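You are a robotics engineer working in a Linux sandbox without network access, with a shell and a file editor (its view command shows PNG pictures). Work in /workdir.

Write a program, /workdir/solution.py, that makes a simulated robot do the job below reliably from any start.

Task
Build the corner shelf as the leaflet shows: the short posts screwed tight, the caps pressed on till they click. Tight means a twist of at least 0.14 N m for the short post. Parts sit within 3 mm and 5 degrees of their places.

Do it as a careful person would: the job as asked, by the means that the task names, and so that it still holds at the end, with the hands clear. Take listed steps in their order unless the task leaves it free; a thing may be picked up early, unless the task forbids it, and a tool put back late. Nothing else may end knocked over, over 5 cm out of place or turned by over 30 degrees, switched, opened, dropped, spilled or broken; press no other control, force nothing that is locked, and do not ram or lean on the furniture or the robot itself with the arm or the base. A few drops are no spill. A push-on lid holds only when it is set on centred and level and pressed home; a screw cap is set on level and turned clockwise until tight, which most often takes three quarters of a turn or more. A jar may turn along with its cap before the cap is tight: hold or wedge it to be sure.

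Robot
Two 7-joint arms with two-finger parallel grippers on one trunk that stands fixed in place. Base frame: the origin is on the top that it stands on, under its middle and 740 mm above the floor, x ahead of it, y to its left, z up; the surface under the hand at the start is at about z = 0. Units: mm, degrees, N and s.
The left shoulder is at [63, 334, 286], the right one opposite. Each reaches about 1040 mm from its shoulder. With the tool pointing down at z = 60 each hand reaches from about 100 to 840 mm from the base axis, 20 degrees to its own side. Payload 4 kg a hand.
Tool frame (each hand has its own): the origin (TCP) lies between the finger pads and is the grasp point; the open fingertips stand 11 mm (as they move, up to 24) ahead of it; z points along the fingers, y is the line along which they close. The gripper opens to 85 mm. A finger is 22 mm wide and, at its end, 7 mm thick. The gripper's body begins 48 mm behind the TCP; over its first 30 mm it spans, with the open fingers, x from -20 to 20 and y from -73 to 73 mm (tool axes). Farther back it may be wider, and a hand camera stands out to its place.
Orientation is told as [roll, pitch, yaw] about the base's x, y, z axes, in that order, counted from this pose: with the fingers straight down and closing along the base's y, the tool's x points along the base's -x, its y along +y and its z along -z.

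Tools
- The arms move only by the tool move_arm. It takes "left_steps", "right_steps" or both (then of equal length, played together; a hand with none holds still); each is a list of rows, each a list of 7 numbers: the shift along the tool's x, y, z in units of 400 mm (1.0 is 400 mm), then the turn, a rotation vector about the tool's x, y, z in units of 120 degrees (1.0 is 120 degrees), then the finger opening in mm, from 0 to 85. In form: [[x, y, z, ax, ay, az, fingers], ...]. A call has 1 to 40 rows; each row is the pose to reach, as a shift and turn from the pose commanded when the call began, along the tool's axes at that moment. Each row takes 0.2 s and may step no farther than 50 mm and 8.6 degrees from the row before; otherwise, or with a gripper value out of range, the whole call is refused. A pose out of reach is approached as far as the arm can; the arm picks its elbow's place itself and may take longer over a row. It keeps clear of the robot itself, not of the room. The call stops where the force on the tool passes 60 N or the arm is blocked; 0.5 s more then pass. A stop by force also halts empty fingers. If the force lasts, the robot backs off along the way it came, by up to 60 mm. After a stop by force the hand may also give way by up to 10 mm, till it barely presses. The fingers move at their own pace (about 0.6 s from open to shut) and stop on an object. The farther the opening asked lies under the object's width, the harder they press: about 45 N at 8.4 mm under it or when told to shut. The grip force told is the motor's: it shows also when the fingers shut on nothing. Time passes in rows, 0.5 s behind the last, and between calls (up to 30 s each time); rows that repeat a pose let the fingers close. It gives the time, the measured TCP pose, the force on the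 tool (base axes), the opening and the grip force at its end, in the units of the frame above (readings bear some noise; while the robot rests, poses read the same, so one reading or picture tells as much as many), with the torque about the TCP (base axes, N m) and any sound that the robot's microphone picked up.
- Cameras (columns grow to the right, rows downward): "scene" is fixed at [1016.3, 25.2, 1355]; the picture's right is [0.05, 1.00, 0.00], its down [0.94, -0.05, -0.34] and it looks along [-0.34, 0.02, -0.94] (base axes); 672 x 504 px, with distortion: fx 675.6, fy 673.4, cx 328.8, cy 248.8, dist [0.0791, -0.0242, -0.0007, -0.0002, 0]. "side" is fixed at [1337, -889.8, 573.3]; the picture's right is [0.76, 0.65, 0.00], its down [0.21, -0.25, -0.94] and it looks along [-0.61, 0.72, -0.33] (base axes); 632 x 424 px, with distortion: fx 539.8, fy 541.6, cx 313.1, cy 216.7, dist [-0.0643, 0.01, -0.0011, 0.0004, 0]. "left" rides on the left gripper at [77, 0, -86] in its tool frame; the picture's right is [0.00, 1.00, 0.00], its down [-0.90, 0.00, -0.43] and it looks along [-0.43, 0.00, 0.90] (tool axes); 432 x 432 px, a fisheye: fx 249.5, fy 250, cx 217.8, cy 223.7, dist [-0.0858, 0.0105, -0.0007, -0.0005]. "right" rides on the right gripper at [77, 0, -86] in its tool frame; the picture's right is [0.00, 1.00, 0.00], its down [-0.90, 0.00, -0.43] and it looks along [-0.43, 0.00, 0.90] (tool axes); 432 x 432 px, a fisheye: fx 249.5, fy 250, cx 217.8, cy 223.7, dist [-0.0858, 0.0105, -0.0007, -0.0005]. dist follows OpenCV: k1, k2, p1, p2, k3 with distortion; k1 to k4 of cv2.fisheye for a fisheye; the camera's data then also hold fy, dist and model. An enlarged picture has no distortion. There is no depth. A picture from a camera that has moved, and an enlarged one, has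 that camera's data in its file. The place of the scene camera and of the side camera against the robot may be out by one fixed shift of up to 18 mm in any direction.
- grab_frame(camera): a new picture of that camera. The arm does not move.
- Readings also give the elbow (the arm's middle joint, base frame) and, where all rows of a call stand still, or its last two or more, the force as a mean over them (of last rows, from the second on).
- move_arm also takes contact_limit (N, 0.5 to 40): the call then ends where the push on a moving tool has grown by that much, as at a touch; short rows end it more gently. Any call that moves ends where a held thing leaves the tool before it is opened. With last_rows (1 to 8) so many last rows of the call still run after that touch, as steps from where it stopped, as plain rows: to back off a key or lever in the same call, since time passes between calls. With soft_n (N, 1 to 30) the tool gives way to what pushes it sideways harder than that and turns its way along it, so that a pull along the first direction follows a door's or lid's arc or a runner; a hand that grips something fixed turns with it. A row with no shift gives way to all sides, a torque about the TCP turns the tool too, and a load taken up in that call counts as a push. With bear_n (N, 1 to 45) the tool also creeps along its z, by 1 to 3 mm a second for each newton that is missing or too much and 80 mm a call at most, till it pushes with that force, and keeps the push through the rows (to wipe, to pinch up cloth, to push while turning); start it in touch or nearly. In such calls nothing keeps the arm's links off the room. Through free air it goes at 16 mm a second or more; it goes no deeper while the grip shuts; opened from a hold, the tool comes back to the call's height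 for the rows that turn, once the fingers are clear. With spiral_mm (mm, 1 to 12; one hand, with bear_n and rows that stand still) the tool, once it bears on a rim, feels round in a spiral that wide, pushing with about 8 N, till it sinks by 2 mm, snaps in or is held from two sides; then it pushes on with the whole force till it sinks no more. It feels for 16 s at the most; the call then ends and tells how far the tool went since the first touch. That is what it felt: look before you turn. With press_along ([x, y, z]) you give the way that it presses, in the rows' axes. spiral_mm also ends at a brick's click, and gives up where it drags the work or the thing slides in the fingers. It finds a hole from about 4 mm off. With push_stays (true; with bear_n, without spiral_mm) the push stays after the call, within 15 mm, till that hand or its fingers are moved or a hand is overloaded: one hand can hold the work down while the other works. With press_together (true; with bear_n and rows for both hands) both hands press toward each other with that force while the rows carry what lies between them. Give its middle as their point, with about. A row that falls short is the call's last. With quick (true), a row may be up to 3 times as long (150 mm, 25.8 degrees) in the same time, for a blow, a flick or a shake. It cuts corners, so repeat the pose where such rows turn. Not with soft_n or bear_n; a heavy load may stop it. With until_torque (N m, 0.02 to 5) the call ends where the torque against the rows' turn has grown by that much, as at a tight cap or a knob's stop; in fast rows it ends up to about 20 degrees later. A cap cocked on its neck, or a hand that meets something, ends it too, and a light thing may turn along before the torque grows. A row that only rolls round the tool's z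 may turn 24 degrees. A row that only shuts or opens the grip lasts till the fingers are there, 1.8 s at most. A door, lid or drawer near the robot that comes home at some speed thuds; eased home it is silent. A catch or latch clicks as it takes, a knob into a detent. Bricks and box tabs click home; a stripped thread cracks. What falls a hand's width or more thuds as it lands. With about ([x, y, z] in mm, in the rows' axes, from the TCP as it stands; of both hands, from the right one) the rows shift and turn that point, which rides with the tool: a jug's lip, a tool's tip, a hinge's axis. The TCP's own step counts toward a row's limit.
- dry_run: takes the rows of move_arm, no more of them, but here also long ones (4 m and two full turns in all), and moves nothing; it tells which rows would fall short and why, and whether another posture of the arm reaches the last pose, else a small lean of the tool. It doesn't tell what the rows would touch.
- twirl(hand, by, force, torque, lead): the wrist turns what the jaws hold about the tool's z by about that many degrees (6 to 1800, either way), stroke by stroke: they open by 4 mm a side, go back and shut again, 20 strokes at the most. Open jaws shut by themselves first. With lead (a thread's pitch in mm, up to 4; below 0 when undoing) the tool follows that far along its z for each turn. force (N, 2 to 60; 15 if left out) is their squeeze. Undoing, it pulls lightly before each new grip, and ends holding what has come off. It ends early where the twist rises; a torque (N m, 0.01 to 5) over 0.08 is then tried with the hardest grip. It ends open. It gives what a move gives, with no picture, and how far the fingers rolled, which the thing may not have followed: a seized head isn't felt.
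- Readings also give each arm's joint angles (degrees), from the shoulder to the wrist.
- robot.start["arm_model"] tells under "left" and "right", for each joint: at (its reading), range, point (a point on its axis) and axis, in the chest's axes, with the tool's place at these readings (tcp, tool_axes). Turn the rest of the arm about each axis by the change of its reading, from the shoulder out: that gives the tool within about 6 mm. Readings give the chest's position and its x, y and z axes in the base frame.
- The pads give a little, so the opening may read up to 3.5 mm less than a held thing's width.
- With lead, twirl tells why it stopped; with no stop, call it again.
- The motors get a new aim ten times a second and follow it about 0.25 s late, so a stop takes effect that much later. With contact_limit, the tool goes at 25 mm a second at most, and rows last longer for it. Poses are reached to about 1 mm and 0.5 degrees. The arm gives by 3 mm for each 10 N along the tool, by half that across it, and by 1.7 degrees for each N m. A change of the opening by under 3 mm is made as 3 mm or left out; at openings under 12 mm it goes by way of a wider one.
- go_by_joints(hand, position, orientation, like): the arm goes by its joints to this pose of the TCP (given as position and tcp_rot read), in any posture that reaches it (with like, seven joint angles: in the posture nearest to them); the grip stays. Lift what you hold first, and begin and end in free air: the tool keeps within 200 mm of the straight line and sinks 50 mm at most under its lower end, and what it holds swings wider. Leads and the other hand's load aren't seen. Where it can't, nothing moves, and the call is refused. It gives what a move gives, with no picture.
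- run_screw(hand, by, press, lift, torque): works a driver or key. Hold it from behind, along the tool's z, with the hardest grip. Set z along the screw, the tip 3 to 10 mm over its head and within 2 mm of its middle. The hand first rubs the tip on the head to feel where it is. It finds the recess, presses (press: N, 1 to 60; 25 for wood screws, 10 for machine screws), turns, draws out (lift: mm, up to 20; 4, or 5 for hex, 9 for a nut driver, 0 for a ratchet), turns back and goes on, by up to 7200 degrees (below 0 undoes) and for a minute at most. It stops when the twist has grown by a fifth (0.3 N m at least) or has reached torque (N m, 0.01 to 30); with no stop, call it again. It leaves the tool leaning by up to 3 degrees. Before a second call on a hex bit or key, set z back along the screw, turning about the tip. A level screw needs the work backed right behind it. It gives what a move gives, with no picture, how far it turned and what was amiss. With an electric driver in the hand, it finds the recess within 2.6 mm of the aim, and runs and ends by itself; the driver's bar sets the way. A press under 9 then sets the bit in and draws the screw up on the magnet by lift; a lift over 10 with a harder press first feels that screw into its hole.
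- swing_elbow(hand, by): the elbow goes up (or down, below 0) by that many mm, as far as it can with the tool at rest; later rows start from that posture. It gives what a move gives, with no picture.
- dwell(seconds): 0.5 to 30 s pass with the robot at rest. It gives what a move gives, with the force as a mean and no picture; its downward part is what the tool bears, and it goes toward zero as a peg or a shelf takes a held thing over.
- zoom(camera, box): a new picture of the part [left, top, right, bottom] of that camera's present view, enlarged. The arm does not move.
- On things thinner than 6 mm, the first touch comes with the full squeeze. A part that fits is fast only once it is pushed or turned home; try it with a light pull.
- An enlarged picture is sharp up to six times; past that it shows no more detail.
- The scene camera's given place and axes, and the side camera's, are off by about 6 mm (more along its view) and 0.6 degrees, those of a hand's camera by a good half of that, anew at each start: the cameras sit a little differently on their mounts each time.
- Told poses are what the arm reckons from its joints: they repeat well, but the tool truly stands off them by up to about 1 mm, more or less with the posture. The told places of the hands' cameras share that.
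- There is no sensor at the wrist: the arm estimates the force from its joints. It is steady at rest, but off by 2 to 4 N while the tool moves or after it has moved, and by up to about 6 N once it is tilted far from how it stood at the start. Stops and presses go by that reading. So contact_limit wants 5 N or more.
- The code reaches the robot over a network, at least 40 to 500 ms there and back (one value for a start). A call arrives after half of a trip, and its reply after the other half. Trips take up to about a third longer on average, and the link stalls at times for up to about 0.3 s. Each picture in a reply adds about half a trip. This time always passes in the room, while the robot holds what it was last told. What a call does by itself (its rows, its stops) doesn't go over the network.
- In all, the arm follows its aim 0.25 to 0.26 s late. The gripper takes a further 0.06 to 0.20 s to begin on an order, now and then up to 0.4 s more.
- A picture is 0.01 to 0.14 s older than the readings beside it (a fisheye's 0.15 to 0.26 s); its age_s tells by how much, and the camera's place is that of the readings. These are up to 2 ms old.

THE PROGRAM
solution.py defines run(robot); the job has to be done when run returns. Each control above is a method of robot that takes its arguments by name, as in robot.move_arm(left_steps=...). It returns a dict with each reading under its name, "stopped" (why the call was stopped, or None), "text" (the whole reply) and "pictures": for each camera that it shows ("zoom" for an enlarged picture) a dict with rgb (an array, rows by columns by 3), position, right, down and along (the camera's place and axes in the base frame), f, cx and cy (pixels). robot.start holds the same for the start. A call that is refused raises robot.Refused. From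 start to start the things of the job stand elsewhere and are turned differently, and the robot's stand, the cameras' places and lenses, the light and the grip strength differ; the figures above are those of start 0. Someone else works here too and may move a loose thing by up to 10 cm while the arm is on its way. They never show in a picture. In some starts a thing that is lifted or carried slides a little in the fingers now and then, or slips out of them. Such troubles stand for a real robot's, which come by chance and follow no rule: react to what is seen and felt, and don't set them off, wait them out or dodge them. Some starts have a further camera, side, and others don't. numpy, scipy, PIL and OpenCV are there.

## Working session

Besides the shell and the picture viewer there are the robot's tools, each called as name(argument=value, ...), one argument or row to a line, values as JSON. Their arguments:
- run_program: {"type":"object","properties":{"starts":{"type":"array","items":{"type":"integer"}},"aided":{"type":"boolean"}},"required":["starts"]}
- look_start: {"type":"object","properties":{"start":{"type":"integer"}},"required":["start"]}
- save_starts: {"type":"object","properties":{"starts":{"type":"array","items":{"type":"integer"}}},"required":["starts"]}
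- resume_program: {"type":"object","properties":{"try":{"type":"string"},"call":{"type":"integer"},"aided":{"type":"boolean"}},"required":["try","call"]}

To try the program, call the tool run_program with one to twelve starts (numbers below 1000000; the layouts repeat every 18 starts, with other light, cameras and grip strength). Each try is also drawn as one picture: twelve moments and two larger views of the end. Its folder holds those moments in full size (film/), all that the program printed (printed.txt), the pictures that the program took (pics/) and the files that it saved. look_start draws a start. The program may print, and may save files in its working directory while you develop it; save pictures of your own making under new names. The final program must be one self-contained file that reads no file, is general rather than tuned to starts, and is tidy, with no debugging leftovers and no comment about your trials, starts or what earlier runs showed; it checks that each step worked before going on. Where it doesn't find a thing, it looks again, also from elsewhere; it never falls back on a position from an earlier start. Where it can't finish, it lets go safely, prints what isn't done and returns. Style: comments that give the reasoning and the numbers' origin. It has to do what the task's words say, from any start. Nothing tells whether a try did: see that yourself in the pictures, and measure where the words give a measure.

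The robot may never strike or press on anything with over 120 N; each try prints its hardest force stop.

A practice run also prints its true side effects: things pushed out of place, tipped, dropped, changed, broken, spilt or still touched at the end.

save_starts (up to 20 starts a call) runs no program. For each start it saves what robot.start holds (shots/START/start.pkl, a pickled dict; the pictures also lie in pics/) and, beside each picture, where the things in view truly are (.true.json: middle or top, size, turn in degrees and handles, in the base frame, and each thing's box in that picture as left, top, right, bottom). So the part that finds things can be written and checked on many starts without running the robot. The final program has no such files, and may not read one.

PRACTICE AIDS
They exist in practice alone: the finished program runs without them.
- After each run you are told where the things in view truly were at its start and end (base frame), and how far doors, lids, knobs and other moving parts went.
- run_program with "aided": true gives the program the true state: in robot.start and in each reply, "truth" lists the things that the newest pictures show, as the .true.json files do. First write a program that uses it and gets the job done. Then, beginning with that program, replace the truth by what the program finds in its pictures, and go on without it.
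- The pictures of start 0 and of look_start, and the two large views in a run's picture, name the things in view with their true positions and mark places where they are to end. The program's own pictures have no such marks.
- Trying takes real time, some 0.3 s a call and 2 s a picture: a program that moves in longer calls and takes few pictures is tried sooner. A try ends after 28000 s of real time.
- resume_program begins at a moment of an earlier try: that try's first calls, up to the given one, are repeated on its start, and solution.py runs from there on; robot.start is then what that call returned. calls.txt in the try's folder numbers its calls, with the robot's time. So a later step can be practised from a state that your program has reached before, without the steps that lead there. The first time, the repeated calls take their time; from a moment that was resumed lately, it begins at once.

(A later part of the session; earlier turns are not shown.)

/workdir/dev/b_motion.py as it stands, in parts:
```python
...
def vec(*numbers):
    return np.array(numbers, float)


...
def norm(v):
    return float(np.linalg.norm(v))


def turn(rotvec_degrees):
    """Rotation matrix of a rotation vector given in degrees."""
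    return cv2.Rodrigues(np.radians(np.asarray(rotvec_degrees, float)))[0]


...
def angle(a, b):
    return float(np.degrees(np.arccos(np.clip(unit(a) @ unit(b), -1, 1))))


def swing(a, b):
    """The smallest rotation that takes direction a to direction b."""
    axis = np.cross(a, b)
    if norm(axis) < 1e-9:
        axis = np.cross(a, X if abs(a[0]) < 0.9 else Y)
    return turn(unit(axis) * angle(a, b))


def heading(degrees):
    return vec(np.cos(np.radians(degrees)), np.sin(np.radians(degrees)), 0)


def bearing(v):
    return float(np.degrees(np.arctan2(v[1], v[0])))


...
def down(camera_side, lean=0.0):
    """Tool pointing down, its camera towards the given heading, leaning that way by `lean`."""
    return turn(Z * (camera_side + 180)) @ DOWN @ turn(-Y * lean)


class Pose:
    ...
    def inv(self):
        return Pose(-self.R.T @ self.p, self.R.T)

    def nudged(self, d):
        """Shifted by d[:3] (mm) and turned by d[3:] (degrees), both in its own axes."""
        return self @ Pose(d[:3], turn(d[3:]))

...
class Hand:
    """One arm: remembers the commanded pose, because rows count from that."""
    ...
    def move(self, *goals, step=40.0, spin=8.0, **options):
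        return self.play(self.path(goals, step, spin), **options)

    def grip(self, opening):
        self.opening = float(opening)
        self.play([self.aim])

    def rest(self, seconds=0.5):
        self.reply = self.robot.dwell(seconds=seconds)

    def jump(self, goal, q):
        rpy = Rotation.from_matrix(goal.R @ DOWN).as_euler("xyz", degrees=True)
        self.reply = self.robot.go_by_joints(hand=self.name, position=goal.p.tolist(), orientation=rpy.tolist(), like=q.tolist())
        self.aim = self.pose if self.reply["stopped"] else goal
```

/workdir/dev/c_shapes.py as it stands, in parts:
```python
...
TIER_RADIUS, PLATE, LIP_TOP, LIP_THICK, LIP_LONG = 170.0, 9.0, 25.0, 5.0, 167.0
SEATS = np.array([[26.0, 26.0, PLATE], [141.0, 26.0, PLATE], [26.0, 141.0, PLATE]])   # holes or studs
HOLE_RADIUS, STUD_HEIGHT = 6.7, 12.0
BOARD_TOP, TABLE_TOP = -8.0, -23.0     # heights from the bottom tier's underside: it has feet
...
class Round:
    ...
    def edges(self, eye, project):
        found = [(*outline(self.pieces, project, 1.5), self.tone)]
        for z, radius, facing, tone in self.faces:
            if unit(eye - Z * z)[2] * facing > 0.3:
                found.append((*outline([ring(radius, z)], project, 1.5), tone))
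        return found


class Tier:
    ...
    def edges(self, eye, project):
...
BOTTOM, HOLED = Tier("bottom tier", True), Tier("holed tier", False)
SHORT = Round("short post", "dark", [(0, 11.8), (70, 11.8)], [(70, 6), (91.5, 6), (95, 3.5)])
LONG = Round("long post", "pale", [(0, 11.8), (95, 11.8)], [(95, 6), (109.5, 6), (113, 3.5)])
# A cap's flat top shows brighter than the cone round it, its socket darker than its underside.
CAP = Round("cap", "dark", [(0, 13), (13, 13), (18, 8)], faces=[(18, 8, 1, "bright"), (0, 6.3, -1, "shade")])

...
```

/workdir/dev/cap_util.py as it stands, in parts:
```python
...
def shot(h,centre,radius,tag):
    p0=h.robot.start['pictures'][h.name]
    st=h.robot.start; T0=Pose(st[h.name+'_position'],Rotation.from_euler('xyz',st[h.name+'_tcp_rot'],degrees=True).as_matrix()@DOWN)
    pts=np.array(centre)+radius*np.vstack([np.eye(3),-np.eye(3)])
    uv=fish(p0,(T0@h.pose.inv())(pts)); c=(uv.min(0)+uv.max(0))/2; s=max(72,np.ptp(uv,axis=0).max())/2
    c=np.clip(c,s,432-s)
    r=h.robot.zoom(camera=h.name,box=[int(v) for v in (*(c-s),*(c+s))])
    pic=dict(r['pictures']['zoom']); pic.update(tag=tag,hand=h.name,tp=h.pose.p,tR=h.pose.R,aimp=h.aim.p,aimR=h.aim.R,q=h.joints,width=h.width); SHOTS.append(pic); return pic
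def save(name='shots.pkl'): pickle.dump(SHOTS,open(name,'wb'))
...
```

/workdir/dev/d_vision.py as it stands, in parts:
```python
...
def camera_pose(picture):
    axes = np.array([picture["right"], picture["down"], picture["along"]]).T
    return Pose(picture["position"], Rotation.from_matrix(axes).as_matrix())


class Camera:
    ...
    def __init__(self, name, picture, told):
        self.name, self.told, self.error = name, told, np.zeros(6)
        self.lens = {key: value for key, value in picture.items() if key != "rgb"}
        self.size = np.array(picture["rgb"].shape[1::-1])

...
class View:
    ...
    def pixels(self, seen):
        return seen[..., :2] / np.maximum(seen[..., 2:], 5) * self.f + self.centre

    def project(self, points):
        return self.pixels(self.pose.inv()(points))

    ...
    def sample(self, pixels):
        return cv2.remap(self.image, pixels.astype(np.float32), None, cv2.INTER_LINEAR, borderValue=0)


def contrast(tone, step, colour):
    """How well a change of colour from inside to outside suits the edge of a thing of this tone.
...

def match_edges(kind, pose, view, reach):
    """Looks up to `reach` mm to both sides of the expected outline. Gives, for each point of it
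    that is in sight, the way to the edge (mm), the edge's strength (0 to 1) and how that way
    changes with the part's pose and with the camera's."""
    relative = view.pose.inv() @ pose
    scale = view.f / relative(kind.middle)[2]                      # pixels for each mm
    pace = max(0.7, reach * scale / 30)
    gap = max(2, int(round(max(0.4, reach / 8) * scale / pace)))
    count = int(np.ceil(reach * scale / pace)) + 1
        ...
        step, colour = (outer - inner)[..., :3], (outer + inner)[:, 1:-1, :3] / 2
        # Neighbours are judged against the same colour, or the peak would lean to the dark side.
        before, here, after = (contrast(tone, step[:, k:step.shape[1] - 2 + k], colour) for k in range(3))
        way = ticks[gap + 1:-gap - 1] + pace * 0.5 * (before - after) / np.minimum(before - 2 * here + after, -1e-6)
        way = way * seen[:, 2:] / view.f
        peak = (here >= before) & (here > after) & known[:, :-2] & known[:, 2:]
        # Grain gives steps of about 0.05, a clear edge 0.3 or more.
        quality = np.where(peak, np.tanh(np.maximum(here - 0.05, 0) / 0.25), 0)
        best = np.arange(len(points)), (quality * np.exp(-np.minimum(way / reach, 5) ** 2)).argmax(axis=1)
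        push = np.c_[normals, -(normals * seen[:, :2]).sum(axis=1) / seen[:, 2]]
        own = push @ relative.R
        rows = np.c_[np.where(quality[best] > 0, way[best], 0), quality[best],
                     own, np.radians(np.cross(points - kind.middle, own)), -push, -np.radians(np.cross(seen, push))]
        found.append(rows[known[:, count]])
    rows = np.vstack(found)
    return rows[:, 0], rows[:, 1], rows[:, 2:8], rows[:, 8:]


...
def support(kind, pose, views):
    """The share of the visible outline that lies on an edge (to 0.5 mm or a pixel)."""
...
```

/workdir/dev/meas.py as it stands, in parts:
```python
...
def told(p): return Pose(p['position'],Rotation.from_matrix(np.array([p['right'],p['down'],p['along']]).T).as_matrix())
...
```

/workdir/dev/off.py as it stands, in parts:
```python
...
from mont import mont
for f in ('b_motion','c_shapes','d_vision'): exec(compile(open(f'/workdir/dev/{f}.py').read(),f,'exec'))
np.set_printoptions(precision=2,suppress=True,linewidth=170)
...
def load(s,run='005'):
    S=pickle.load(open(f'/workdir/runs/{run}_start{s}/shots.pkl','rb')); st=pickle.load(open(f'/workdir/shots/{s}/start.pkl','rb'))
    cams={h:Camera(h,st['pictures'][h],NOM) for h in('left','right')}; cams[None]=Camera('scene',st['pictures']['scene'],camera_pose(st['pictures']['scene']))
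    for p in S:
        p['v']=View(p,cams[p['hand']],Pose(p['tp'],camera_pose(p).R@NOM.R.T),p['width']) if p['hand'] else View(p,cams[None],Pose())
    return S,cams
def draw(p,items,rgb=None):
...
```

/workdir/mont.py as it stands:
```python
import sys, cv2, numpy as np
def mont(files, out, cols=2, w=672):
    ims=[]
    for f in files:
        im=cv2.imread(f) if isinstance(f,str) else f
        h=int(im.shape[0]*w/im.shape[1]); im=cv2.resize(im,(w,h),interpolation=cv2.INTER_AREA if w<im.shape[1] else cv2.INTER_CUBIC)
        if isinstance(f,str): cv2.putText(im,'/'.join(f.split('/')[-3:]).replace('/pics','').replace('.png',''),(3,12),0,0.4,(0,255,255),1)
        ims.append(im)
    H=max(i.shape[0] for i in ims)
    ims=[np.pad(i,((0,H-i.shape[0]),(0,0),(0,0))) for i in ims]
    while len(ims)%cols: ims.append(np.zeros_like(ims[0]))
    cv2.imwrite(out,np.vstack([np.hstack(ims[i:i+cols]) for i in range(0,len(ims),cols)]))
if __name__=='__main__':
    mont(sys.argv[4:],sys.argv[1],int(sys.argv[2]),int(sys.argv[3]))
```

```bash
cd /workdir; python3 - <<'E'
import re
s=open('dev/c_shapes.py').read()
s=s.replace("SEATS = np.array([[26.0, 26.0, PLATE], [141.0, 26.0, PLATE], [26.0, 141.0, PLATE]])","SEATS = np.array([[26.0, 26.0, PLATE], [141.0, 26.0, PLATE], [26.0, 141.0, PLATE]])")
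s=s.replace("HOLE_RADIUS, STUD_HEIGHT = 6.7, 12.0","HOLE_RADIUS, STUD_HEIGHT = 6.8, 11.0")
s=s.replace('[(0, 11.8), (70, 11.8)], [(70, 6), (91.5, 6), (95, 3.5)]','[(0, 11.6), (70, 11.6)], [(70, 5.8), (92, 5.8), (95, 3.8)]')
s=s.replace('[(0, 11.8), (95, 11.8)], [(95, 6), (109.5, 6), (113, 3.5)]','[(0, 11.9), (95, 11.9)], [(95, 5.8), (110, 5.8), (113, 3.8)]')
s=s.replace('[(0, 13), (13, 13), (18, 8)]','[(0, 13), (13.7, 13), (18, 8)]')
open('dev/c_shapes.py','w').write(s)
E
cat > dev/d2_spot.py <<'E'


def placed(kind, middle, axis=Z, spin=0.0):
    R = swing(Z, axis) @ turn(Z * spin)
    return Pose(middle - R @ kind.middle, R)


def attitudes(kind, leaning=False):
    """The ways in which a part can come to rest, about the origin, its lowest point at z = 0."""
    if isinstance(kind, Tier):
        return [placed(kind, Z * PLATE, Z, spin) for spin in range(0, 360, 4)]
    tilts = (0, 90) if kind is not CAP else (0, 45, 90, 135, 180) if leaning else (0, 90, 180)
    poses = [placed(kind, np.zeros(3), turn(heading(way) * tilt) @ Z) for tilt in tilts
             for way in (range(0, 360, 30 if kind is CAP else 8) if tilt % 180 else [0])]
    return [pose + Z * -pose(kind.skin)[:, 2].min() for pose in poses]


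def spot(view, kind, poses, centre, half, cell=2.0, count=3):
    """Slides the outline of each attitude over a level patch of the room, `half` mm to all sides
    of `centre`. Gives the best places as (share of the outline that lies on edges, pose)."""
    eye, level = view.pose.p, centre[2] + min(pose(kind.middle)[2] for pose in poses)

    def flatten(points):
        return ((eye + (points - eye) * (level - eye[2]) / (points[:, 2:] - eye[2])) - centre)[:, :2] / cell

    outlines = []
    for pose in poses:
        pose = pose + centre
        parts = kind.edges(pose.inv()(eye), lambda p: flatten(pose(p)))
        marks = [(tone, int(round(bearing(normal) / 22.5)) % 16, *np.rint(at).astype(int))
                 for points, normals, tone in parts if len(points) for at, normal in zip(flatten(pose(points)), normals)]
        outlines.append((pose, marks[::1 + len(marks) // 100]))
    inner = int(half / cell)
    rim = max(max(abs(i), abs(j)) for _, marks in outlines for _, _, i, j in marks)
    ticks = (np.arange(4 * (inner + rim) + 2) / 2 - inner - rim - 0.25) * cell
    plane = np.dstack([*np.meshgrid(centre[0] + ticks, centre[1] + ticks, indexing="ij"), np.full((len(ticks),) * 2, level)])
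    patch = cv2.resize(view.sample(view.project(plane)), None, fx=0.5, fy=0.5, interpolation=cv2.INTER_AREA)
    known = cv2.erode(patch[..., 3], np.ones((3, 3))) > 0.999
    colour = cv2.blur(patch[..., :3], (3, 3))
    slope = np.stack([cv2.Sobel(patch[..., :3], -1, *order) / 4 for order in ((0, 1), (1, 0))], -1)

    @functools.lru_cache(maxsize=None)
    def response(tone, way):
        along, across = (slope @ heading(22.5 * way + extra)[:2].astype(np.float32) for extra in (0, 90))
        strength = contrast(tone, along, colour) - np.maximum(contrast(tone, across, colour), contrast(tone, -across, colour))
        strength = np.tanh(np.maximum(strength - 0.03, 0) / 0.2) * known
        return (strength + cv2.dilate(strength, np.ones((3, 3)))) / 2

    side = 2 * inner + 1
    scores = np.array([sum(response(tone, way)[rim + i:rim + i + side, rim + j:rim + j + side]
                           for tone, way, i, j in marks) / len(marks) for _, marks in outlines])
    found = []
    for _ in range(count):
        k, i, j = np.unravel_index(scores.argmax(), scores.shape)
        found.append((float(scores[k, i, j]), outlines[k][0] + cell * vec(i - inner, j - inner, 0)))
        # Like attitudes nearby are the same find; unlike ones stay, as rival readings of it.
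        alike = [angle(pose.axis, poses[k].axis) < 40 for pose in poses]
        near = int(min(kind.size, 60) / 2 / cell)
        scores[alike, max(i - near, 0):i + near + 1, max(j - near, 0):j + near + 1] = 0
    return found
E
sed -i "s/for f in ('b_motion','c_shapes','d_vision')/for f in ('b_motion','c_shapes','d_vision','d2_spot')/" dev/off.py
cat > dev/t_spot.py <<'E'
exec(open('/workdir/dev/off.py').read())
for s in (0,2,3,5,9,15):
    S,cams=load(s); T=S[0]['truth']; v=S[0]['v']; t=time.time()
    f=[x for y in (-330,0,330) for x in spot(v,HOLED,attitudes(HOLED),vec(480,y,30),200,cell=4,count=3)]
    f.sort(key=lambda x:-x[0]); print(s,round(time.time()-t,1),[(round(a,2),p.p[:2].round().tolist(),round(bearing(p.R[:,0]))) for a,p in f[:7]], [t['centre'] for t in T if t['name'].startswith('stud')])
E
python3 dev/t_spot.py
```

```text
0 0.9 [(0.83, [368.0, -28.0], 0), (0.8, [360.0, 230.0], 0), (0.73, [368.0, -286.0], 0), (0.4, [362.0, -119.0], -88), (0.36, [411.0, 141.0], -176), (0.33, [212.0, 74.0], 0), (0.33, [370.0, 221.0], 28)] [[450.0, 65.0, 32.0]]
2 0.9 [(0.88, [364.0, 238.0], 0), (0.85, [368.0, -20.0], 0), (0.76, [364.0, -282.0], 0), (0.46, [369.0, -277.0], 4), (0.4, [420.0, 144.0], 180), (0.33, [416.0, 406.0], 180), (0.33, [374.0, 229.0], 28)] [[450.0, 65.0, 32.0]]
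3 0.9 [(0.84, [356.0, -20.0], 0), (0.79, [356.0, 238.0], 0), (0.73, [348.0, -278.0], 0), (0.54, [348.0, -272.0], 0), (0.4, [408.0, 148.0], 180), (0.33, [366.0, 229.0], 28), (0.29, [347.0, 248.0], -28)] [[450.0, 65.0, 32.0]]
5 0.9 [(0.85, [304.0, 190.0], 0), (0.85, [304.0, -64.0], 0), (0.73, [304.0, -322.0], 0), (0.38, [353.0, -66.0], 88), (0.37, [472.0, -79.0], 84), (0.33, [321.0, 183.0], 32), (0.32, [353.0, 188.0], 88)] [[400.0, 15.0, 32.0]]
9 0.9 [(0.86, [380.0, 222.0], 0), (0.85, [380.0, -32.0], 0), (0.84, [380.0, -290.0], 0), (0.45, [383.0, -122.0], -92), (0.41, [432.0, 132.0], 180), (0.33, [378.0, 271.0], -88), (0.33, [390.0, 217.0], 28)] [[450.0, 65.0, 32.0]]
15 0.9 [(0.85, [364.0, -28.0], 0), (0.8, [360.0, 234.0], 0), (0.72, [356.0, -286.0], 0), (0.41, [416.0, 140.0], 180), (0.39, [359.0, -122.0], -92), (0.34, [203.0, 75.0], -4), (0.32, [409.0, 232.0], 88)] [[450.0, 65.0, 32.0]]
```

```bash
cd /workdir; cat > dev/t_spot.py <<'E'
exec(open('/workdir/dev/off.py').read())
for s in (0,2,3,5,9,15):
    S,cams=load(s); T=S[0]['truth']; t=time.time()
    b=np.array([t['centre'] for t in T if t['name'].startswith('stud')][0])-[85,85,9]
    tiles=[p['v'] for p in S if p['tag']=='tile']; cam=cams[None]
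    sc,pose=spot(S[0]['v'],HOLED,attitudes(HOLED),b+[72,72,0],60,cell=4,count=1)[0]
    pose=fit(BOTTOM,pose,tiles,(20,20,.1,.1,.1,5))
    sup=support(BOTTOM,pose,tiles),support(HOLED,pose,tiles)
    cam.told.p+=b-pose.p
    fit(BOTTOM,Pose(b),tiles,(.01,)*6,camera=cam); print('START',s,np.round(sup,2),b-pose.p,cam.error)
    for kind in (SHORT,CAP,LONG):
        found=[]; A=attitudes(kind); t=time.time()
        for x in (60,260):
            for y in (-300,-100,100,300,500):
                v=tiles[int(y>85)]
                found+=[(a,p,v) for a,p in spot(v,kind,A,b+[x,y,-8],102,count=5)]
        found.sort(key=lambda x:-x[0]); out=[]
        tr=[np.array(t['centre']) for t in T if t['name'].endswith(kind.name)]
        for a,p,v in found[:12]:
            p=fit(kind,p,[v],(5,5,5,8,8,8),(3,3,2,2,1.5)); m=p(kind.middle); d=min(norm((m-q)[:2]) for q in tr)
            out.append('%s%.2f/%.2f t%d'%('*%d:'%d if d<25 else '',a,support(kind,p,[v]),angle(p.axis,Z)))
        print('  ',kind.name,round(time.time()-t,1),' | '.join(out))
E
python3 dev/t_spot.py
```

```text
START 0 [0.69 0.48] [-2.66  7.68  0.  ] [-0.17  0.14 -1.5  -0.02 -0.04  0.39]
   short post 1.1 *2:0.88/0.76 t89 | *2:0.75/0.80 t91 | 0.71/0.57 t88 | *21:0.71/0.47 t2 | 0.71/0.47 t90 | 0.70/0.62 t88 | *11:0.68/0.49 t3 | 0.68/0.32 t87 | 0.67/0.47 t90 | 0.67/0.41 t88 | 0.65/0.53 t91 | 0.64/0.34 t89
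   cap 0.9 *4:0.77/0.36 t89 | *1:0.76/0.39 t91 | *3:0.73/0.41 t89 | *2:0.73/0.44 t88 | *4:0.73/0.45 t89 | *2:0.72/0.42 t91 | *2:0.72/0.46 t86 | *3:0.71/0.46 t87 | *1:0.71/0.46 t91 | *1:0.71/0.63 t1 | *3:0.69/0.44 t92 | *1:0.68/0.61 t0
   long post 1.2 *1:0.97/0.93 t0 | *1:0.96/0.94 t0 | *2:0.82/0.93 t0 | 0.77/0.32 t88 | 0.75/0.33 t91 | 0.75/0.31 t89 | 0.74/0.31 t90 | 0.65/0.29 t92 | 0.64/0.47 t91 | 0.60/0.20 t89 | 0.60/0.35 t89 | 0.59/0.25 t89
START 2 [0.76 0.51] [-3.29  1.96 -0.01] [ 0.68 -0.03  2.33  0.01 -0.01 -0.2 ]
   short post 1.1 *3:0.91/0.81 t87 | *2:0.82/0.65 t89 | *0:0.71/0.60 t88 | 0.71/0.56 t91 | 0.70/0.35 t89 | 0.70/0.57 t87 | 0.69/0.55 t91 | 0.69/0.55 t88 | 0.67/0.54 t86 | 0.67/0.33 t90 | 0.66/0.36 t92 | 0.66/0.46 t89
   cap 0.9 *4:0.85/0.54 t86 | *1:0.84/0.51 t92 | *0:0.82/0.40 t92 | *4:0.81/0.49 t89 | *3:0.79/0.52 t85 | *2:0.78/0.50 t86 | *3:0.77/0.49 t93 | *5:0.77/0.38 t87 | *3:0.77/0.48 t93 | *5:0.75/0.54 t88 | *1:0.74/0.52 t91 | *1:0.74/0.66 t1
   long post 1.2 *1:0.95/0.94 t0 | *1:0.94/0.93 t0 | *3:0.71/0.95 t0 | 0.69/0.26 t92 | 0.68/0.26 t89 | 0.67/0.24 t91 | 0.65/0.26 t88 | 0.64/0.37 t89 | 0.60/0.36 t90 | 0.59/0.34 t90 | 0.59/0.42 t87 | 0.57/0.37 t91
START 3 [0.77 0.48] [10.17 -0.95  0.01] [ 0.55  0.66 -1.95  0.04  0.1  -0.58]
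   short post 1.1 0.96/0.81 t0 | *13:0.82/0.52 t2 | 0.82/0.48 t1 | *9:0.76/0.61 t93 | 0.72/0.54 t89 | 0.67/0.52 t89 | 0.66/0.49 t89 | 0.65/0.50 t92 | 0.65/0.33 t90 | 0.65/0.46 t88 | 0.65/0.55 t85 | 0.65/0.29 t91
   cap 0.9 *2:0.92/0.61 t91 | *1:0.91/0.88 t2 | *4:0.91/0.50 t87 | *5:0.91/0.57 t88 | *2:0.88/0.54 t85 | *3:0.88/0.56 t92 | *2:0.86/0.76 t3 | *0:0.86/0.52 t95 | *0:0.84/0.43 t91 | *3:0.83/0.49 t87 | *3:0.78/0.48 t88 | *2:0.75/0.50 t92
   long post 1.3 *1:0.98/0.96 t0 | *0:0.95/0.96 t0 | *0:0.84/0.94 t0 | 0.72/0.31 t91 | 0.71/0.32 t90 | 0.70/0.29 t90 | 0.69/0.29 t88 | 0.60/0.45 t92 | 0.60/0.34 t92 | 0.60/0.58 t3 | 0.58/0.50 t6 | 0.58/0.40 t89
START 5 [0.73 0.52] [ 9.31 -5.35  0.01] [-0.59  1.24 -5.32  0.04  0.07 -0.27]
   short post 1.1 *6:0.86/0.79 t93 | *3:0.80/0.80 t87 | 0.72/0.49 t88 | *2:0.69/0.43 t87 | 0.69/0.47 t91 | 0.68/0.41 t91 | 0.67/0.52 t91 | 0.67/0.54 t84 | 0.67/0.55 t90 | 0.64/0.55 t88 | 0.63/0.35 t91 | 0.63/0.37 t88
   cap 0.9 *0:0.75/0.72 t0 | 0.73/0.50 t93 | *0:0.71/0.65 t0 | *0:0.71/0.52 t91 | *5:0.69/0.49 t88 | 0.59/0.41 t89 | 0.57/0.49 t87 | 0.57/0.41 t93 | 0.56/0.42 t92 | *1:0.55/0.46 t90 | 0.54/0.47 t88 | 0.53/0.48 t89
   long post 1.2 *0:0.96/0.94 t0 | *0:0.94/0.95 t0 | *0:0.77/0.94 t0 | 0.68/0.46 t90 | 0.67/0.28 t90 | 0.65/0.29 t87 | 0.64/0.27 t90 | 0.62/0.27 t89 | 0.62/0.33 t89 | 0.61/0.37 t91 | 0.61/0.47 t88 | 0.60/0.29 t89
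START 9 [0.7  0.51] [-16.84  13.24   0.01] [ 0.41 -0.18  0.13  0.04  0.01 -0.19]
   short post 1.1 0.80/0.56 t1 | 0.79/0.71 t6 | *4:0.78/0.81 t80 | 0.69/0.34 t90 | *1:0.67/0.60 t88 | 0.66/0.49 t90 | 0.65/0.48 t91 | 0.64/0.44 t87 | 0.64/0.51 t89 | *1:0.64/0.52 t88 | 0.62/0.52 t91 | 0.61/0.49 t89
   cap 0.8 *1:0.79/0.78 t0 | *4:0.78/0.62 t92 | *3:0.76/0.65 t85 | *2:0.76/0.53 t91 | *3:0.71/0.48 t88 | 0.70/0.56 t90 | *1:0.70/0.53 t0 | *0:0.70/0.49 t92 | 0.69/0.53 t89 | 0.68/0.49 t89 | *1:0.68/0.50 t92 | *4:0.65/0.56 t87
   long post 1.2 *2:0.96/0.96 t0 | *2:0.94/0.96 t0 | *2:0.83/0.95 t0 | 0.77/0.42 t92 | 0.75/0.41 t91 | 0.75/0.54 t90 | 0.75/0.52 t90 | 0.73/0.40 t87 | 0.72/0.41 t90 | 0.72/0.53 t89 | 0.71/0.50 t89 | 0.67/0.40 t91
START 15 [0.75 0.46] [ 1.18  6.46 -0.02] [ 0.96 -0.7   4.59  0.01  0.05 -0.54]
   short post 1.1 *6:0.89/0.72 t92 | *1:0.83/0.68 t91 | *1:0.75/0.76 t88 | 0.75/0.57 t3 | 0.71/0.31 t89 | 0.70/0.56 t89 | 0.69/0.55 t91 | 0.69/0.55 t93 | 0.68/0.74 t7 | 0.67/0.54 t88 | *3:0.67/0.54 t3 | 0.67/0.20 t91
   cap 0.9 *4:0.93/0.45 t87 | *2:0.93/0.89 t173 | *1:0.91/0.52 t91 | *2:0.88/0.48 t92 | *4:0.85/0.54 t87 | 0.60/0.40 t87 | 0.59/0.33 t88 | 0.58/0.45 t89 | 0.58/0.56 t89 | 0.57/0.34 t85 | 0.56/0.54 t88 | 0.56/0.39 t95
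   long post 1.2 *1:0.96/0.92 t0 | *2:0.94/0.94 t0 | 0.74/0.29 t91 | 0.73/0.30 t85 | 0.71/0.27 t90 | *1:0.71/0.92 t0 | 0.70/0.27 t88 | 0.64/0.42 t92 | 0.62/0.23 t85 | 0.60/0.44 t89 | 0.58/0.46 t89 | 0.57/0.45 t90
```

```bash
cd /workdir; cat > dev/t_col.py <<'E'
exec(open('/workdir/dev/off.py').read())
ims=[]
for s in (0,2,3,5,9,15):
    S,cams=load(s); T=S[0]['truth']; t=time.time()
    b=np.array([t['centre'] for t in T if t['name'].startswith('stud')][0])-[85,85,9]
    tiles=[p['v'] for p in S if p['tag']=='tile']; cam=cams[None]
    sc,pose=spot(S[0]['v'],HOLED,attitudes(HOLED),b+[72,72,0],60,cell=4,count=1)[0]
    pose=fit(BOTTOM,pose,tiles,(20,20,.1,.1,.1,5))
    cam.told.p+=b-pose.p
    fit(BOTTOM,Pose(b),tiles,(.01,)*6,camera=cam)
    v=tiles[0]
    g=np.dstack([*np.meshgrid(np.arange(-60,400,1.5),np.arange(-420,200,1.5),indexing='ij')]); g=np.dstack([g,np.zeros(g.shape[:2])+4])+b
    P=v.sample(v.project(g))[...,:3]
    mat=np.median(P[40:230,90:].reshape(-1,3)[np.argsort((P[40:230,90:,0]/(P[40:230,90:,2]+1)).ravel())[:20000]],axis=0)
    lg=np.log(P+5)-np.log(mat+5); li=lg.mean(-1); wa=lg[...,0]-lg[...,2]
    print(s,mat)
    ims+=[P[...,::-1].clip(0,255).astype(np.uint8),cv2.applyColorMap((128+li*160).clip(0,255).astype(np.uint8),cv2.COLORMAP_JET),cv2.applyColorMap((128+wa*300).clip(0,255).astype(np.uint8),cv2.COLORMAP_JET)]
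mont(ims,'/workdir/pics/m.png',6,320)
E
python3 dev/t_col.py
```

```text
0 [116.99 125.63 133.93]
2 [126.62 136.67 143.34]
3 [132.93 148.55 154.56]
5 [133.08 130.01 129.06]
9 [113.26 118.49 119.59]
15 [116.63 126.28 134.17]
```

View /workdir/pics/m.png

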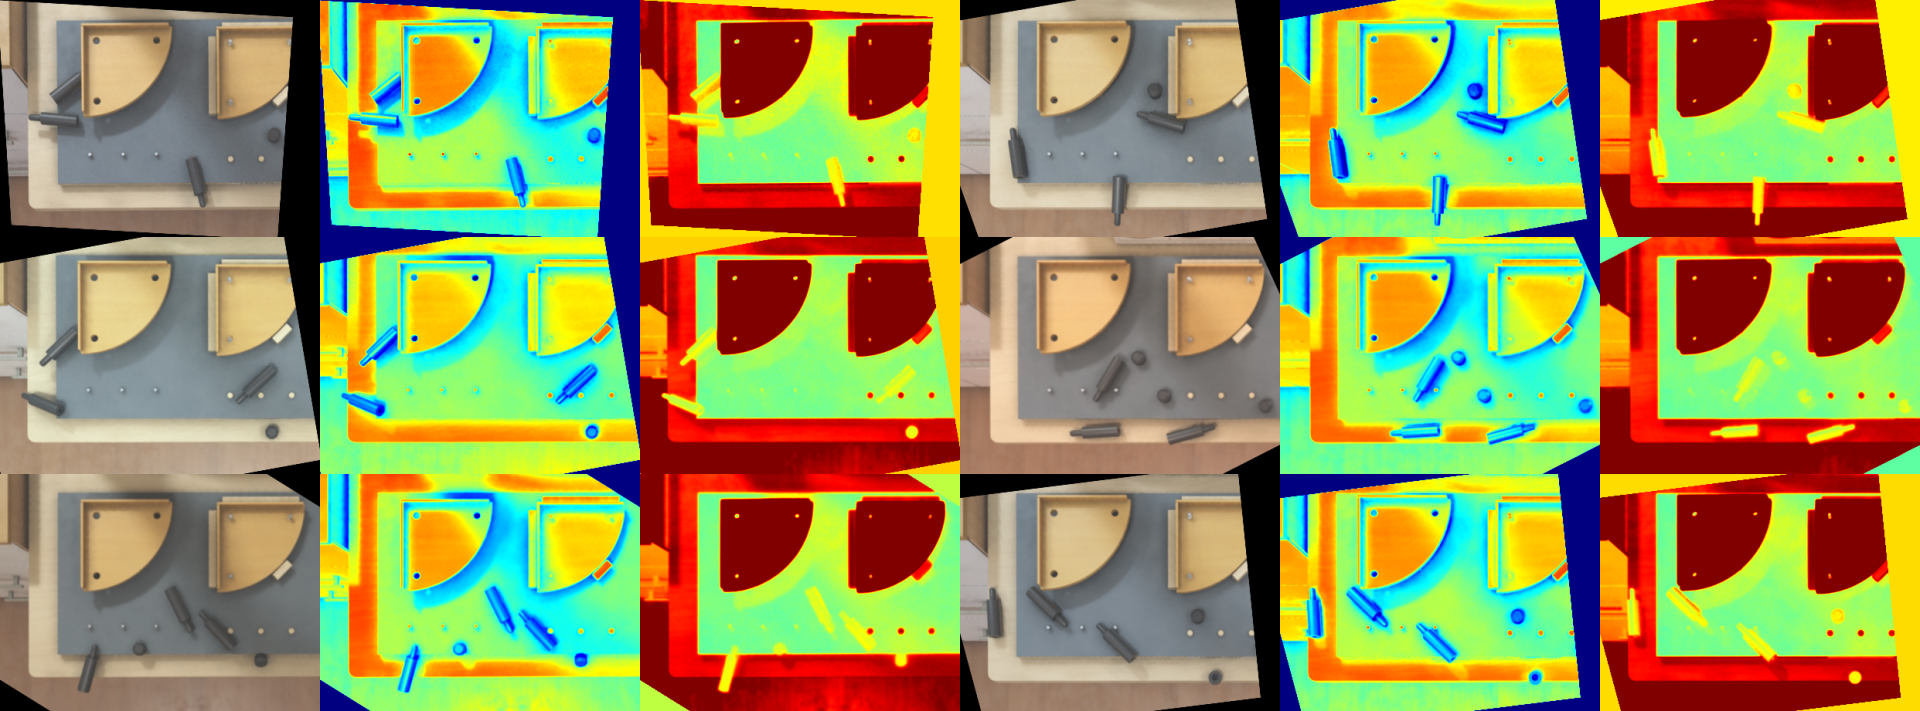

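```bash
cd /workdir; cat > dev/t_col.py <<'E'
exec(open('/workdir/dev/off.py').read())
def LW(c): 
    l=np.log(c+5.); return np.array([l.mean(-1),l[...,0]-l[...,2]]).T
for s in (0,2,3,5,9,15):
    S,cams=load(s); T=S[0]['truth']
    b=np.array([t['centre'] for t in T if t['name'].startswith('stud')][0])-[85,85,9]
    g=np.stack(np.meshgrid(np.arange(-20,280,5.),np.arange(-305,475,5.),[-8.]),-1).reshape(1,-1,3)+b
    for h in ('right','left'):
        out=[];ins=[]
        for p in S:
            if p['hand']!=h: continue
            v=p['v']; c=v.sample(v.project(g))[0]; c=c[c[:,3]>.999,:3]
            if len(c)<60: continue
            lw=LW(c); m=np.median(lw[lw[:,1]<=np.percentile(lw[:,1],30)],axis=0)
            if p['tag']=='base': out.append(m); ref=np.median(out,axis=0)
            else:
                c=v.sample(v.project((np.array(p['truth']['centre'])+np.random.randn(1,200,3)*3)))[0,:,:3]
                if p['tag']!='holed tier': ins.append('%s %.2f/%.2f (%.2f)'%(p['tag'][0],*(np.median(LW(c),axis=0)-ref),m[0]-ref[0]))
        print(s,h,np.round(ref,2),np.round(np.ptp(out,axis=0),2),' '.join(ins[::2]))
E
python3 dev/t_col.py
```

```text
0 right [ 4.78 -0.14] [0.15 0.  ] s -0.37/0.11 (-0.10) s -0.16/0.08 (0.05) s -0.39/0.12 (0.00)
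0 left [ 4.78 -0.16] [0.07 0.01] l 0.52/0.11 (0.02) l 0.54/0.11 (0.02) l 0.48/0.11 (-0.04) p -0.23/0.10 (0.03) p -0.24/0.10 (0.01) p -0.31/0.10 (0.04)
2 right [ 4.92 -0.08] [0.07 0.01] s -0.32/0.10 (0.08) s -0.20/0.10 (0.04) p -0.38/0.10 (-0.08) s -0.38/0.09 (0.08)
2 left [ 5.05 -0.14] [0.15 0.01] l 0.35/0.14 (0.04) l 0.22/0.14 (-0.08) l 0.34/0.14 (0.05) p -0.29/0.09 (-0.09) p -0.32/0.09 (0.07)
3 right [ 4.91 -0.04] [0.14 0.01] s -0.23/0.07 (-0.02) s -0.35/0.05 (0.04)
3 left [ 4.8  -0.02] [0.14 0.01] l 0.44/0.10 (0.05) l 0.45/0.10 (-0.05) l 0.36/0.10 (-0.04) s -0.35/0.07 (0.06) p -0.33/0.06 (-0.02)
5 right [ 4.98 -0.03] [0.13 0.01] s -0.17/0.05 (-0.13) s -0.39/0.07 (-0.05) p -0.30/0.05 (-0.07) s -0.28/0.05 (-0.16) p -0.27/0.06 (0.07)
5 left [ 4.85 -0.04] [0.08 0.02] l 0.49/0.11 (-0.02) l 0.48/0.11 (-0.03) l 0.42/0.11 (-0.09) p -0.29/0.09 (-0.06)
9 right [ 4.88 -0.12] [0.08 0.01] s -0.34/0.07 (0.03) s -0.28/0.10 (0.06) s -0.38/0.10 (0.08) p -0.39/0.09 (-0.16)
9 left [ 4.86 -0.03] [0.15 0.03] l 0.50/0.10 (-0.00) l 0.48/0.10 (-0.04) l 0.43/0.10 (-0.11) p -0.40/0.07 (-0.09)
15 right [ 5.37 -0.08] [0.11 0.01] s -0.44/0.09 (-0.17) p -0.34/0.07 (0.04) s -0.39/0.08 (0.02) s -0.47/0.10 (-0.10)
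15 left [ 4.94 -0.16] [0.11 0.01] l 0.37/0.13 (0.02) l 0.39/0.13 (0.03) l 0.28/0.12 (-0.04) p -0.39/0.10 (0.04)
```

```bash
cd /workdir; python3 - <<'E'
s=open('dev/d_vision.py').read()
s=s.replace('''        self.name, self.told, self.error = name, told, np.zeros(6)
''','''        self.name, self.told, self.error = name, told, np.zeros(6)
        self.mat = None     # how the board's grey-blue mat looks to this camera
''')
s=s.replace('''def match_edges(''','''def shades(colour):
    """Lightness and warmth (red over blue), as logarithms."""
    log = np.log(colour[..., :3] + 5)
    return np.stack([log.mean(axis=-1), log[..., 0] - log[..., 2]], -1)


def suits(tone, colour, mat):
    """How well a colour suits a thing of this tone (0 to 1). Against the mat the dark parts are
    0.15 to 0.5 darker, the pale ones 0.2 to 0.55 lighter, both 0.1 warmer; wood is 0.3 warmer or more."""
    if tone not in ("dark", "pale"):
        return 1.0
    lighter, warmer = np.moveaxis(shades(colour) - mat, -1, 0)
    return np.clip((lighter if tone == "pale" else -lighter) / 0.15, 0, 1) * np.clip((0.3 - warmer) / 0.1, 0, 1)


def match_edges(''')
s=s.replace('''        best = np.arange(len(points)), (quality * np.exp(-np.minimum(way / reach, 5) ** 2)).argmax(axis=1)
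''','''        best = np.arange(len(points)), (quality * np.exp(-np.minimum(way / reach, 5) ** 2)).argmax(axis=1)
        inside = view.sample(view.pixels(seen)[:, None] + (ticks[gap + 1:-gap - 1, None] - 2 * scale) * normals[:, None])
        quality = quality * suits(tone, inside, view.camera.mat)
        best = np.arange(len(points)), (quality * np.exp(-np.minimum(way / reach, 5) ** 2)).argmax(axis=1)
''').replace('''        best = np.arange(len(points)), (quality * np.exp(-np.minimum(way / reach, 5) ** 2)).argmax(axis=1)
        inside''','''        inside''')
open('dev/d_vision.py','w').write(s)
s=open('dev/d2_spot.py').read()
s=s.replace('''        strength = np.tanh(np.maximum(strength - 0.03, 0) / 0.2) * known
''','''        inside = np.roll(patch, np.rint(1.5 * heading(22.5 * way)[:2]).astype(int), (0, 1))
        strength = np.tanh(np.maximum(strength - 0.03, 0) / 0.2) * known * suits(tone, inside, view.camera.mat)
''')
open('dev/d2_spot.py','w').write(s)
s=open('dev/off.py').read()
s=s.replace("    return S,cams","""    b=np.array([t['centre'] for t in S[0]['truth'] if t['name'].startswith('stud')][0])-[85,85,9]
    g=np.stack(np.meshgrid(np.arange(-20,280,5.),np.arange(-305,475,5.),[-8.]),-1).reshape(1,-1,3)+b
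    for h,cam in cams.items():
        c=np.vstack([p['v'].sample(p['v'].project(g))[0] for p in S if p['hand']==h and p['tag'] in ('base','scene')]); lw=shades(c[c[:,3]>.999]); cam.mat=np.median(lw[lw[:,1]<=np.percentile(lw[:,1],30)],axis=0)
    return S,cams""")
open('dev/off.py','w').write(s)
E
python3 dev/t_spot.py
```

```text
START 0 [0.69 0.48] [-2.66  7.68  0.  ] [-0.17  0.14 -1.5  -0.02 -0.04  0.39]
   short post 1.3 *2:0.88/0.72 t89 | *2:0.72/0.76 t91 | *21:0.71/0.47 t2 | *11:0.68/0.48 t3 | 0.57/0.55 t87 | *23:0.57/0.48 t90 | 0.55/0.26 t3 | 0.50/0.32 t0 | *4:0.46/0.27 t90 | *2:0.44/0.46 t88 | *5:0.44/0.18 t90 | 0.43/0.42 t89
   cap 1.0 *4:0.77/0.36 t89 | *1:0.76/0.39 t91 | *3:0.73/0.41 t89 | *2:0.73/0.44 t88 | *4:0.73/0.45 t89 | *2:0.72/0.42 t91 | *2:0.72/0.46 t86 | *3:0.71/0.46 t87 | *1:0.71/0.46 t91 | *1:0.71/0.63 t1 | *3:0.69/0.44 t92 | *1:0.68/0.61 t0
   long post 1.4 *1:0.96/0.89 t0 | *1:0.94/0.89 t0 | *3:0.79/0.87 t0 | *11:0.46/0.35 t89 | *13:0.44/0.31 t88 | 0.43/0.33 t88 | 0.42/0.33 t89 | *16:0.42/0.29 t89 | 0.41/0.31 t90 | 0.41/0.29 t91 | 0.41/0.42 t1 | 0.34/0.24 t91
START 2 [0.76 0.51] [-3.29  1.96 -0.01] [ 0.68 -0.03  2.33  0.01 -0.01 -0.2 ]
   short post 1.2 *3:0.91/0.79 t87 | *2:0.81/0.60 t89 | *0:0.71/0.60 t88 | 0.60/0.16 t92 | *21:0.60/0.53 t86 | 0.54/0.24 t2 | 0.53/0.37 t2 | 0.52/0.39 t89 | *3:0.49/0.34 t90 | *4:0.47/0.23 t88 | 0.44/0.21 t89 | 0.41/0.17 t89
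   cap 1.0 *4:0.85/0.54 t86 | *1:0.84/0.51 t92 | *0:0.82/0.40 t92 | *4:0.81/0.49 t89 | *3:0.79/0.52 t85 | *2:0.78/0.50 t86 | *3:0.77/0.49 t93 | *5:0.77/0.38 t87 | *3:0.77/0.48 t93 | *5:0.75/0.54 t88 | *1:0.74/0.52 t91 | *1:0.74/0.66 t1
   long post 1.4 *1:0.95/0.94 t0 | *1:0.94/0.93 t0 | *3:0.70/0.94 t0 | *7:0.51/0.35 t89 | 0.50/0.30 t90 | 0.49/0.35 t91 | 0.48/0.34 t90 | *12:0.45/0.30 t89 | *15:0.43/0.28 t89 | 0.43/0.29 t90 | 0.34/0.26 t91 | 0.32/0.23 t93
START 3 [0.77 0.48] [10.17 -0.95  0.01] [ 0.55  0.66 -1.95  0.04  0.1  -0.58]
   short post 1.2 0.91/0.81 t0 | *16:0.80/0.51 t1 | 0.75/0.48 t1 | *9:0.72/0.59 t93 | *0:0.62/0.65 t90 | *1:0.61/0.70 t89 | 0.60/0.44 t4 | 0.57/0.50 t87 | *2:0.53/0.67 t94 | 0.51/0.47 t90 | 0.51/0.30 t3 | *23:0.48/0.46 t88
   cap 0.9 *1:0.90/0.88 t2 | *2:0.90/0.58 t91 | *4:0.89/0.48 t87 | *5:0.87/0.56 t88 | *3:0.86/0.52 t91 | *2:0.85/0.49 t86 | *2:0.85/0.74 t3 | *0:0.83/0.44 t92 | *1:0.82/0.51 t93 | *3:0.81/0.48 t87 | *3:0.78/0.48 t88 | *2:0.75/0.50 t92
   long post 1.4 *1:0.98/0.96 t0 | *0:0.95/0.96 t0 | *0:0.82/0.92 t0 | *18:0.41/0.28 t89 | 0.40/0.26 t90 | *18:0.39/0.28 t89 | *2:0.38/0.30 t90 | *22:0.38/0.26 t89 | 0.36/0.25 t89 | 0.35/0.26 t89 | 0.34/0.32 t2 | 0.28/0.22 t91
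START 5 [0.73 0.52] [ 9.31 -5.35  0.01] [-0.59  1.24 -5.32  0.04  0.07 -0.27]
   short post 1.2 *7:0.81/0.69 t90 | *3:0.73/0.70 t91 | 0.64/0.47 t86 | *2:0.60/0.36 t87 | *3:0.55/0.27 t90 | *22:0.55/0.50 t85 | *24:0.55/0.52 t91 | *1:0.52/0.63 t90 | 0.44/0.26 t89 | 0.41/0.32 t2 | 0.41/0.21 t91 | 0.41/0.32 t89
   cap 1.0 *0:0.75/0.72 t0 | *0:0.71/0.65 t0 | *0:0.71/0.52 t91 | *5:0.69/0.49 t88 | 0.67/0.38 t92 | 0.56/0.37 t92 | *1:0.55/0.46 t90 | 0.55/0.36 t87 | 0.53/0.32 t87 | *0:0.53/0.44 t0 | 0.49/0.32 t87 | 0.46/0.32 t86
   long post 1.3 *0:0.96/0.93 t0 | *0:0.94/0.94 t0 | *0:0.74/0.92 t0 | *19:0.41/0.31 t88 | *23:0.39/0.30 t89 | 0.37/0.27 t90 | *19:0.36/0.30 t88 | *2:0.36/0.29 t90 | 0.35/0.27 t89 | 0.35/0.25 t89 | 0.31/0.32 t2 | 0.29/0.23 t89
START 9 [0.7  0.51] [-16.84  13.24   0.01] [ 0.41 -0.18  0.13  0.04  0.01 -0.19]
   short post 1.2 0.79/0.56 t1 | 0.78/0.68 t6 | *4:0.73/0.76 t81 | *1:0.67/0.60 t88 | *1:0.64/0.52 t88 | *1:0.61/0.51 t89 | *21:0.58/0.54 t89 | *24:0.54/0.47 t91 | 0.47/0.25 t90 | *7:0.45/0.32 t88 | 0.45/0.17 t5 | 0.44/0.27 t89
   cap 0.9 *1:0.78/0.78 t0 | *4:0.78/0.60 t92 | *3:0.76/0.50 t94 | *2:0.76/0.47 t85 | *3:0.71/0.48 t88 | *1:0.70/0.53 t0 | *6:0.68/0.45 t90 | *1:0.68/0.50 t92 | *4:0.65/0.56 t87 | 0.64/0.48 t90 | *2:0.63/0.61 t178 | *1:0.63/0.51 t179
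   long post 1.3 *2:0.96/0.96 t0 | *2:0.94/0.95 t0 | *2:0.80/0.93 t0 | *17:0.59/0.34 t88 | *19:0.54/0.32 t86 | *13:0.52/0.28 t87 | *22:0.51/0.29 t88 | *13:0.50/0.48 t3 | 0.42/0.35 t89 | 0.40/0.34 t89 | 0.35/0.33 t90 | 0.33/0.31 t91
START 15 [0.75 0.46] [ 1.18  6.46 -0.02] [ 0.96 -0.7   4.59  0.01  0.05 -0.54]
   short post 1.2 *7:0.83/0.57 t90 | *1:0.83/0.68 t91 | 0.73/0.55 t3 | *1:0.72/0.65 t88 | *3:0.67/0.54 t3 | 0.63/0.75 t6 | *5:0.61/0.25 t89 | 0.60/0.37 t87 | 0.59/0.47 t90 | 0.56/0.46 t4 | *4:0.54/0.50 t4 | 0.53/0.24 t0
   cap 0.9 *4:0.92/0.45 t87 | *2:0.89/0.89 t173 | *2:0.88/0.49 t91 | *4:0.83/0.54 t87 | *2:0.82/0.47 t92 | 0.60/0.40 t87 | 0.56/0.40 t95 | 0.54/0.38 t86 | 0.53/0.35 t90 | 0.52/0.26 t90 | 0.51/0.26 t87 | 0.48/0.28 t88
   long post 1.3 *1:0.96/0.91 t0 | *2:0.94/0.92 t0 | *1:0.69/0.90 t0 | *10:0.50/0.33 t89 | *14:0.46/0.33 t88 | 0.45/0.31 t90 | 0.44/0.31 t89 | *17:0.43/0.28 t88 | 0.42/0.30 t90 | *6:0.42/0.32 t88 | 0.35/0.22 t89 | 0.34/0.25 t93
```

```bash
cd /workdir; cat > dev/x4.py <<'E'
def run(robot):
    L,R=Hand(robot,'left'),Hand(robot,'right')
    for h,s in ((L,1),(R,-1)):
        h.move(Pose([*h.aim.p[:2],390],h.aim.R))
        jump(h,Pose([430,s*450,390],down(0)))
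    R.move(Pose([560,-60,260],down(-90))); R.move(Pose([560,-60,200],down(-90,90))); print(R.joints,R.pose.R)
    L.move(Pose([560,100,400],down(-90)))
    for roll in (0,90):
        R.move(R.aim.nudged(vec(0,0,0,0,0,roll))); print(R.joints)
        for w in (0,26,40,85):
            R.grip(w); R.rest()
            for back,rad,dist in ((-10,55,230),(-110,150,300)):
                if back<-50 and w!=40: continue
                c=R.pose(vec(0,0,back))
                L.move(camera_pose(c,R.pose(vec(0,0,0))+Z*dist+Y*(10 if back>-50 else 0),-90,0)+Z*(0 if back>-50 else 0)); L.rest(); p=shot(L,c,rad,'grip'); p.update(op=R.pose.p,oR=R.pose.R,ow=R.width)
    save()
E
cat dev/b_motion.py dev/cap_util.py dev/x4.py > solution.py
```

```text
(no output)
```

run_program(
  starts=[0],
)

```text
start 0: the program crashed; ended at 33 s after 10 calls; force stops 0; side effects: none; picture: runs/007_start0/film.png
truly, at the start (base frame, mm): holed tier middle [450.0, -190.0, 53.0], turned 90.0 degrees; holed tier middle [450.0, 320.0, 53.0], turned 90.0 degrees; long post middle [600.0, 270.0, 72.0], turned 90.0 degrees; long post middle [600.0, 335.0, 72.0], turned 90.0 degrees; long post middle [600.0, 400.0, 72.0], turned 90.0 degrees; short post middle [465.0, -302.0, 27.0], turned 127.0 degrees; post cap middle [628.0, 197.0, 24.0], turned -46.0 degrees; short post middle [533.0, -339.0, 27.0], turned -96.0 degrees; post cap middle [566.0, 90.0, 24.0], turned 53.0 degrees; short post middle [659.0, -60.0, 27.0], turned 14.0 degrees; post cap middle [474.0, 190.0, 24.0], turned 154.0 degrees; seat cover middle [288.0, 669.0, 58.0], its own corners [[418.0, 786.0, 59.0], [170.0, 791.0, 59.0], [163.0, 559.0, 59.0], [411.0, 554.0, 59.0]], 100% lying open; stool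 seat board middle [290.0, 670.0, 49.0], turned 180.0 degrees; studded bottom tier middle [450.0, 65.0, 32.0], turned 90.0 degrees
truly, at the end (base frame, mm): holed tier middle [450.0, -190.0, 53.0], turned 90.0 degrees; holed tier middle [450.0, 320.0, 53.0], turned 90.0 degrees; long post middle [600.0, 270.0, 72.0], turned 90.0 degrees; long post middle [600.0, 335.0, 72.0], turned 90.0 degrees; long post middle [600.0, 400.0, 72.0], turned 90.0 degrees; short post middle [465.0, -302.0, 27.0], turned 127.0 degrees; post cap middle [628.0, 197.0, 24.0], turned -46.0 degrees; short post middle [533.0, -339.0, 27.0], turned -96.0 degrees; post cap middle [566.0, 90.0, 24.0], turned 53.0 degrees; short post middle [659.0, -60.0, 27.0], turned 14.0 degrees; post cap middle [474.0, 190.0, 24.0], turned 154.0 degrees; corner shelf kit board middle [495.0, 65.0, 20.0], turned 90.0 degrees; studded bottom tier middle [450.0, 65.0, 32.0], turned 90.0 degrees; corner shelf leaflet middle [198.0, 64.0, 133.0], turned 89.0 degrees
truly, parts that move: first panel cam turns from 0 (shut) to 170 (open) degrees: -0 at the start, -0 to -0 on the way, -0 at the end
jump left [430. 450. 390.] [-18.18  10.19   0.    79.89   0.    89.92  18.18] -> [-15.9  10.2   2.9  79.9  -0.6  90.   18.6] [430.  450.1 389.9] 9.4 6.0 None
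jump right [ 430. -450.  390.] [-18.18  10.19   0.    79.89   0.    89.91  18.19] -> [-16.4  10.1   2.2  79.9  -0.4  89.9  18.4] [ 429.9 -449.6  390.3] 7.5 5.9 None
[-12.8  62.9 -13.2  93.3 -79.   82.2 -25.9] [[-0. -1. -0.]
 [-0. -0.  1.]
 [-1.  0. -0.]]
[-12.8  62.9 -13.2  93.3 -78.9  82.2 -25.9]
Traceback (most recent call last):
  File "solution.py", line 261, in run
    L.move(camera_pose(c,R.pose(vec(0,0,0))+Z*dist+Y*(10 if back>-50 else 0),-90,0)+Z*(0 if back>-50 else 0)); L.rest(); p=shot(L,c,rad,'grip'); p.update(op=R.pose.p,oR=R.pose.R,ow=R.width)
           ^^^^^^^^^^^
NameError: name 'camera_pose' is not defined
```

```bash
cd /workdir; cat >> dev/cap_util.py <<'E'
def cam_at(cam,side,lean=0):
    R=down(side,lean); return Pose(np.array(cam)-R@vec(77,0,-86.5),R)
E
sed -i 's/camera_pose(c,R.pose(vec(0,0,0))+Z\*dist+Y\*(10 if back>-50 else 0),-90,0)+Z\*(0 if back>-50 else 0)/cam_at(R.pose.p+Z*dist+Y*(10 if back>-50 else -60),-90)/' dev/x4.py; cat dev/b_motion.py dev/cap_util.py dev/x4.py > solution.py
```

```text
(no output)
```

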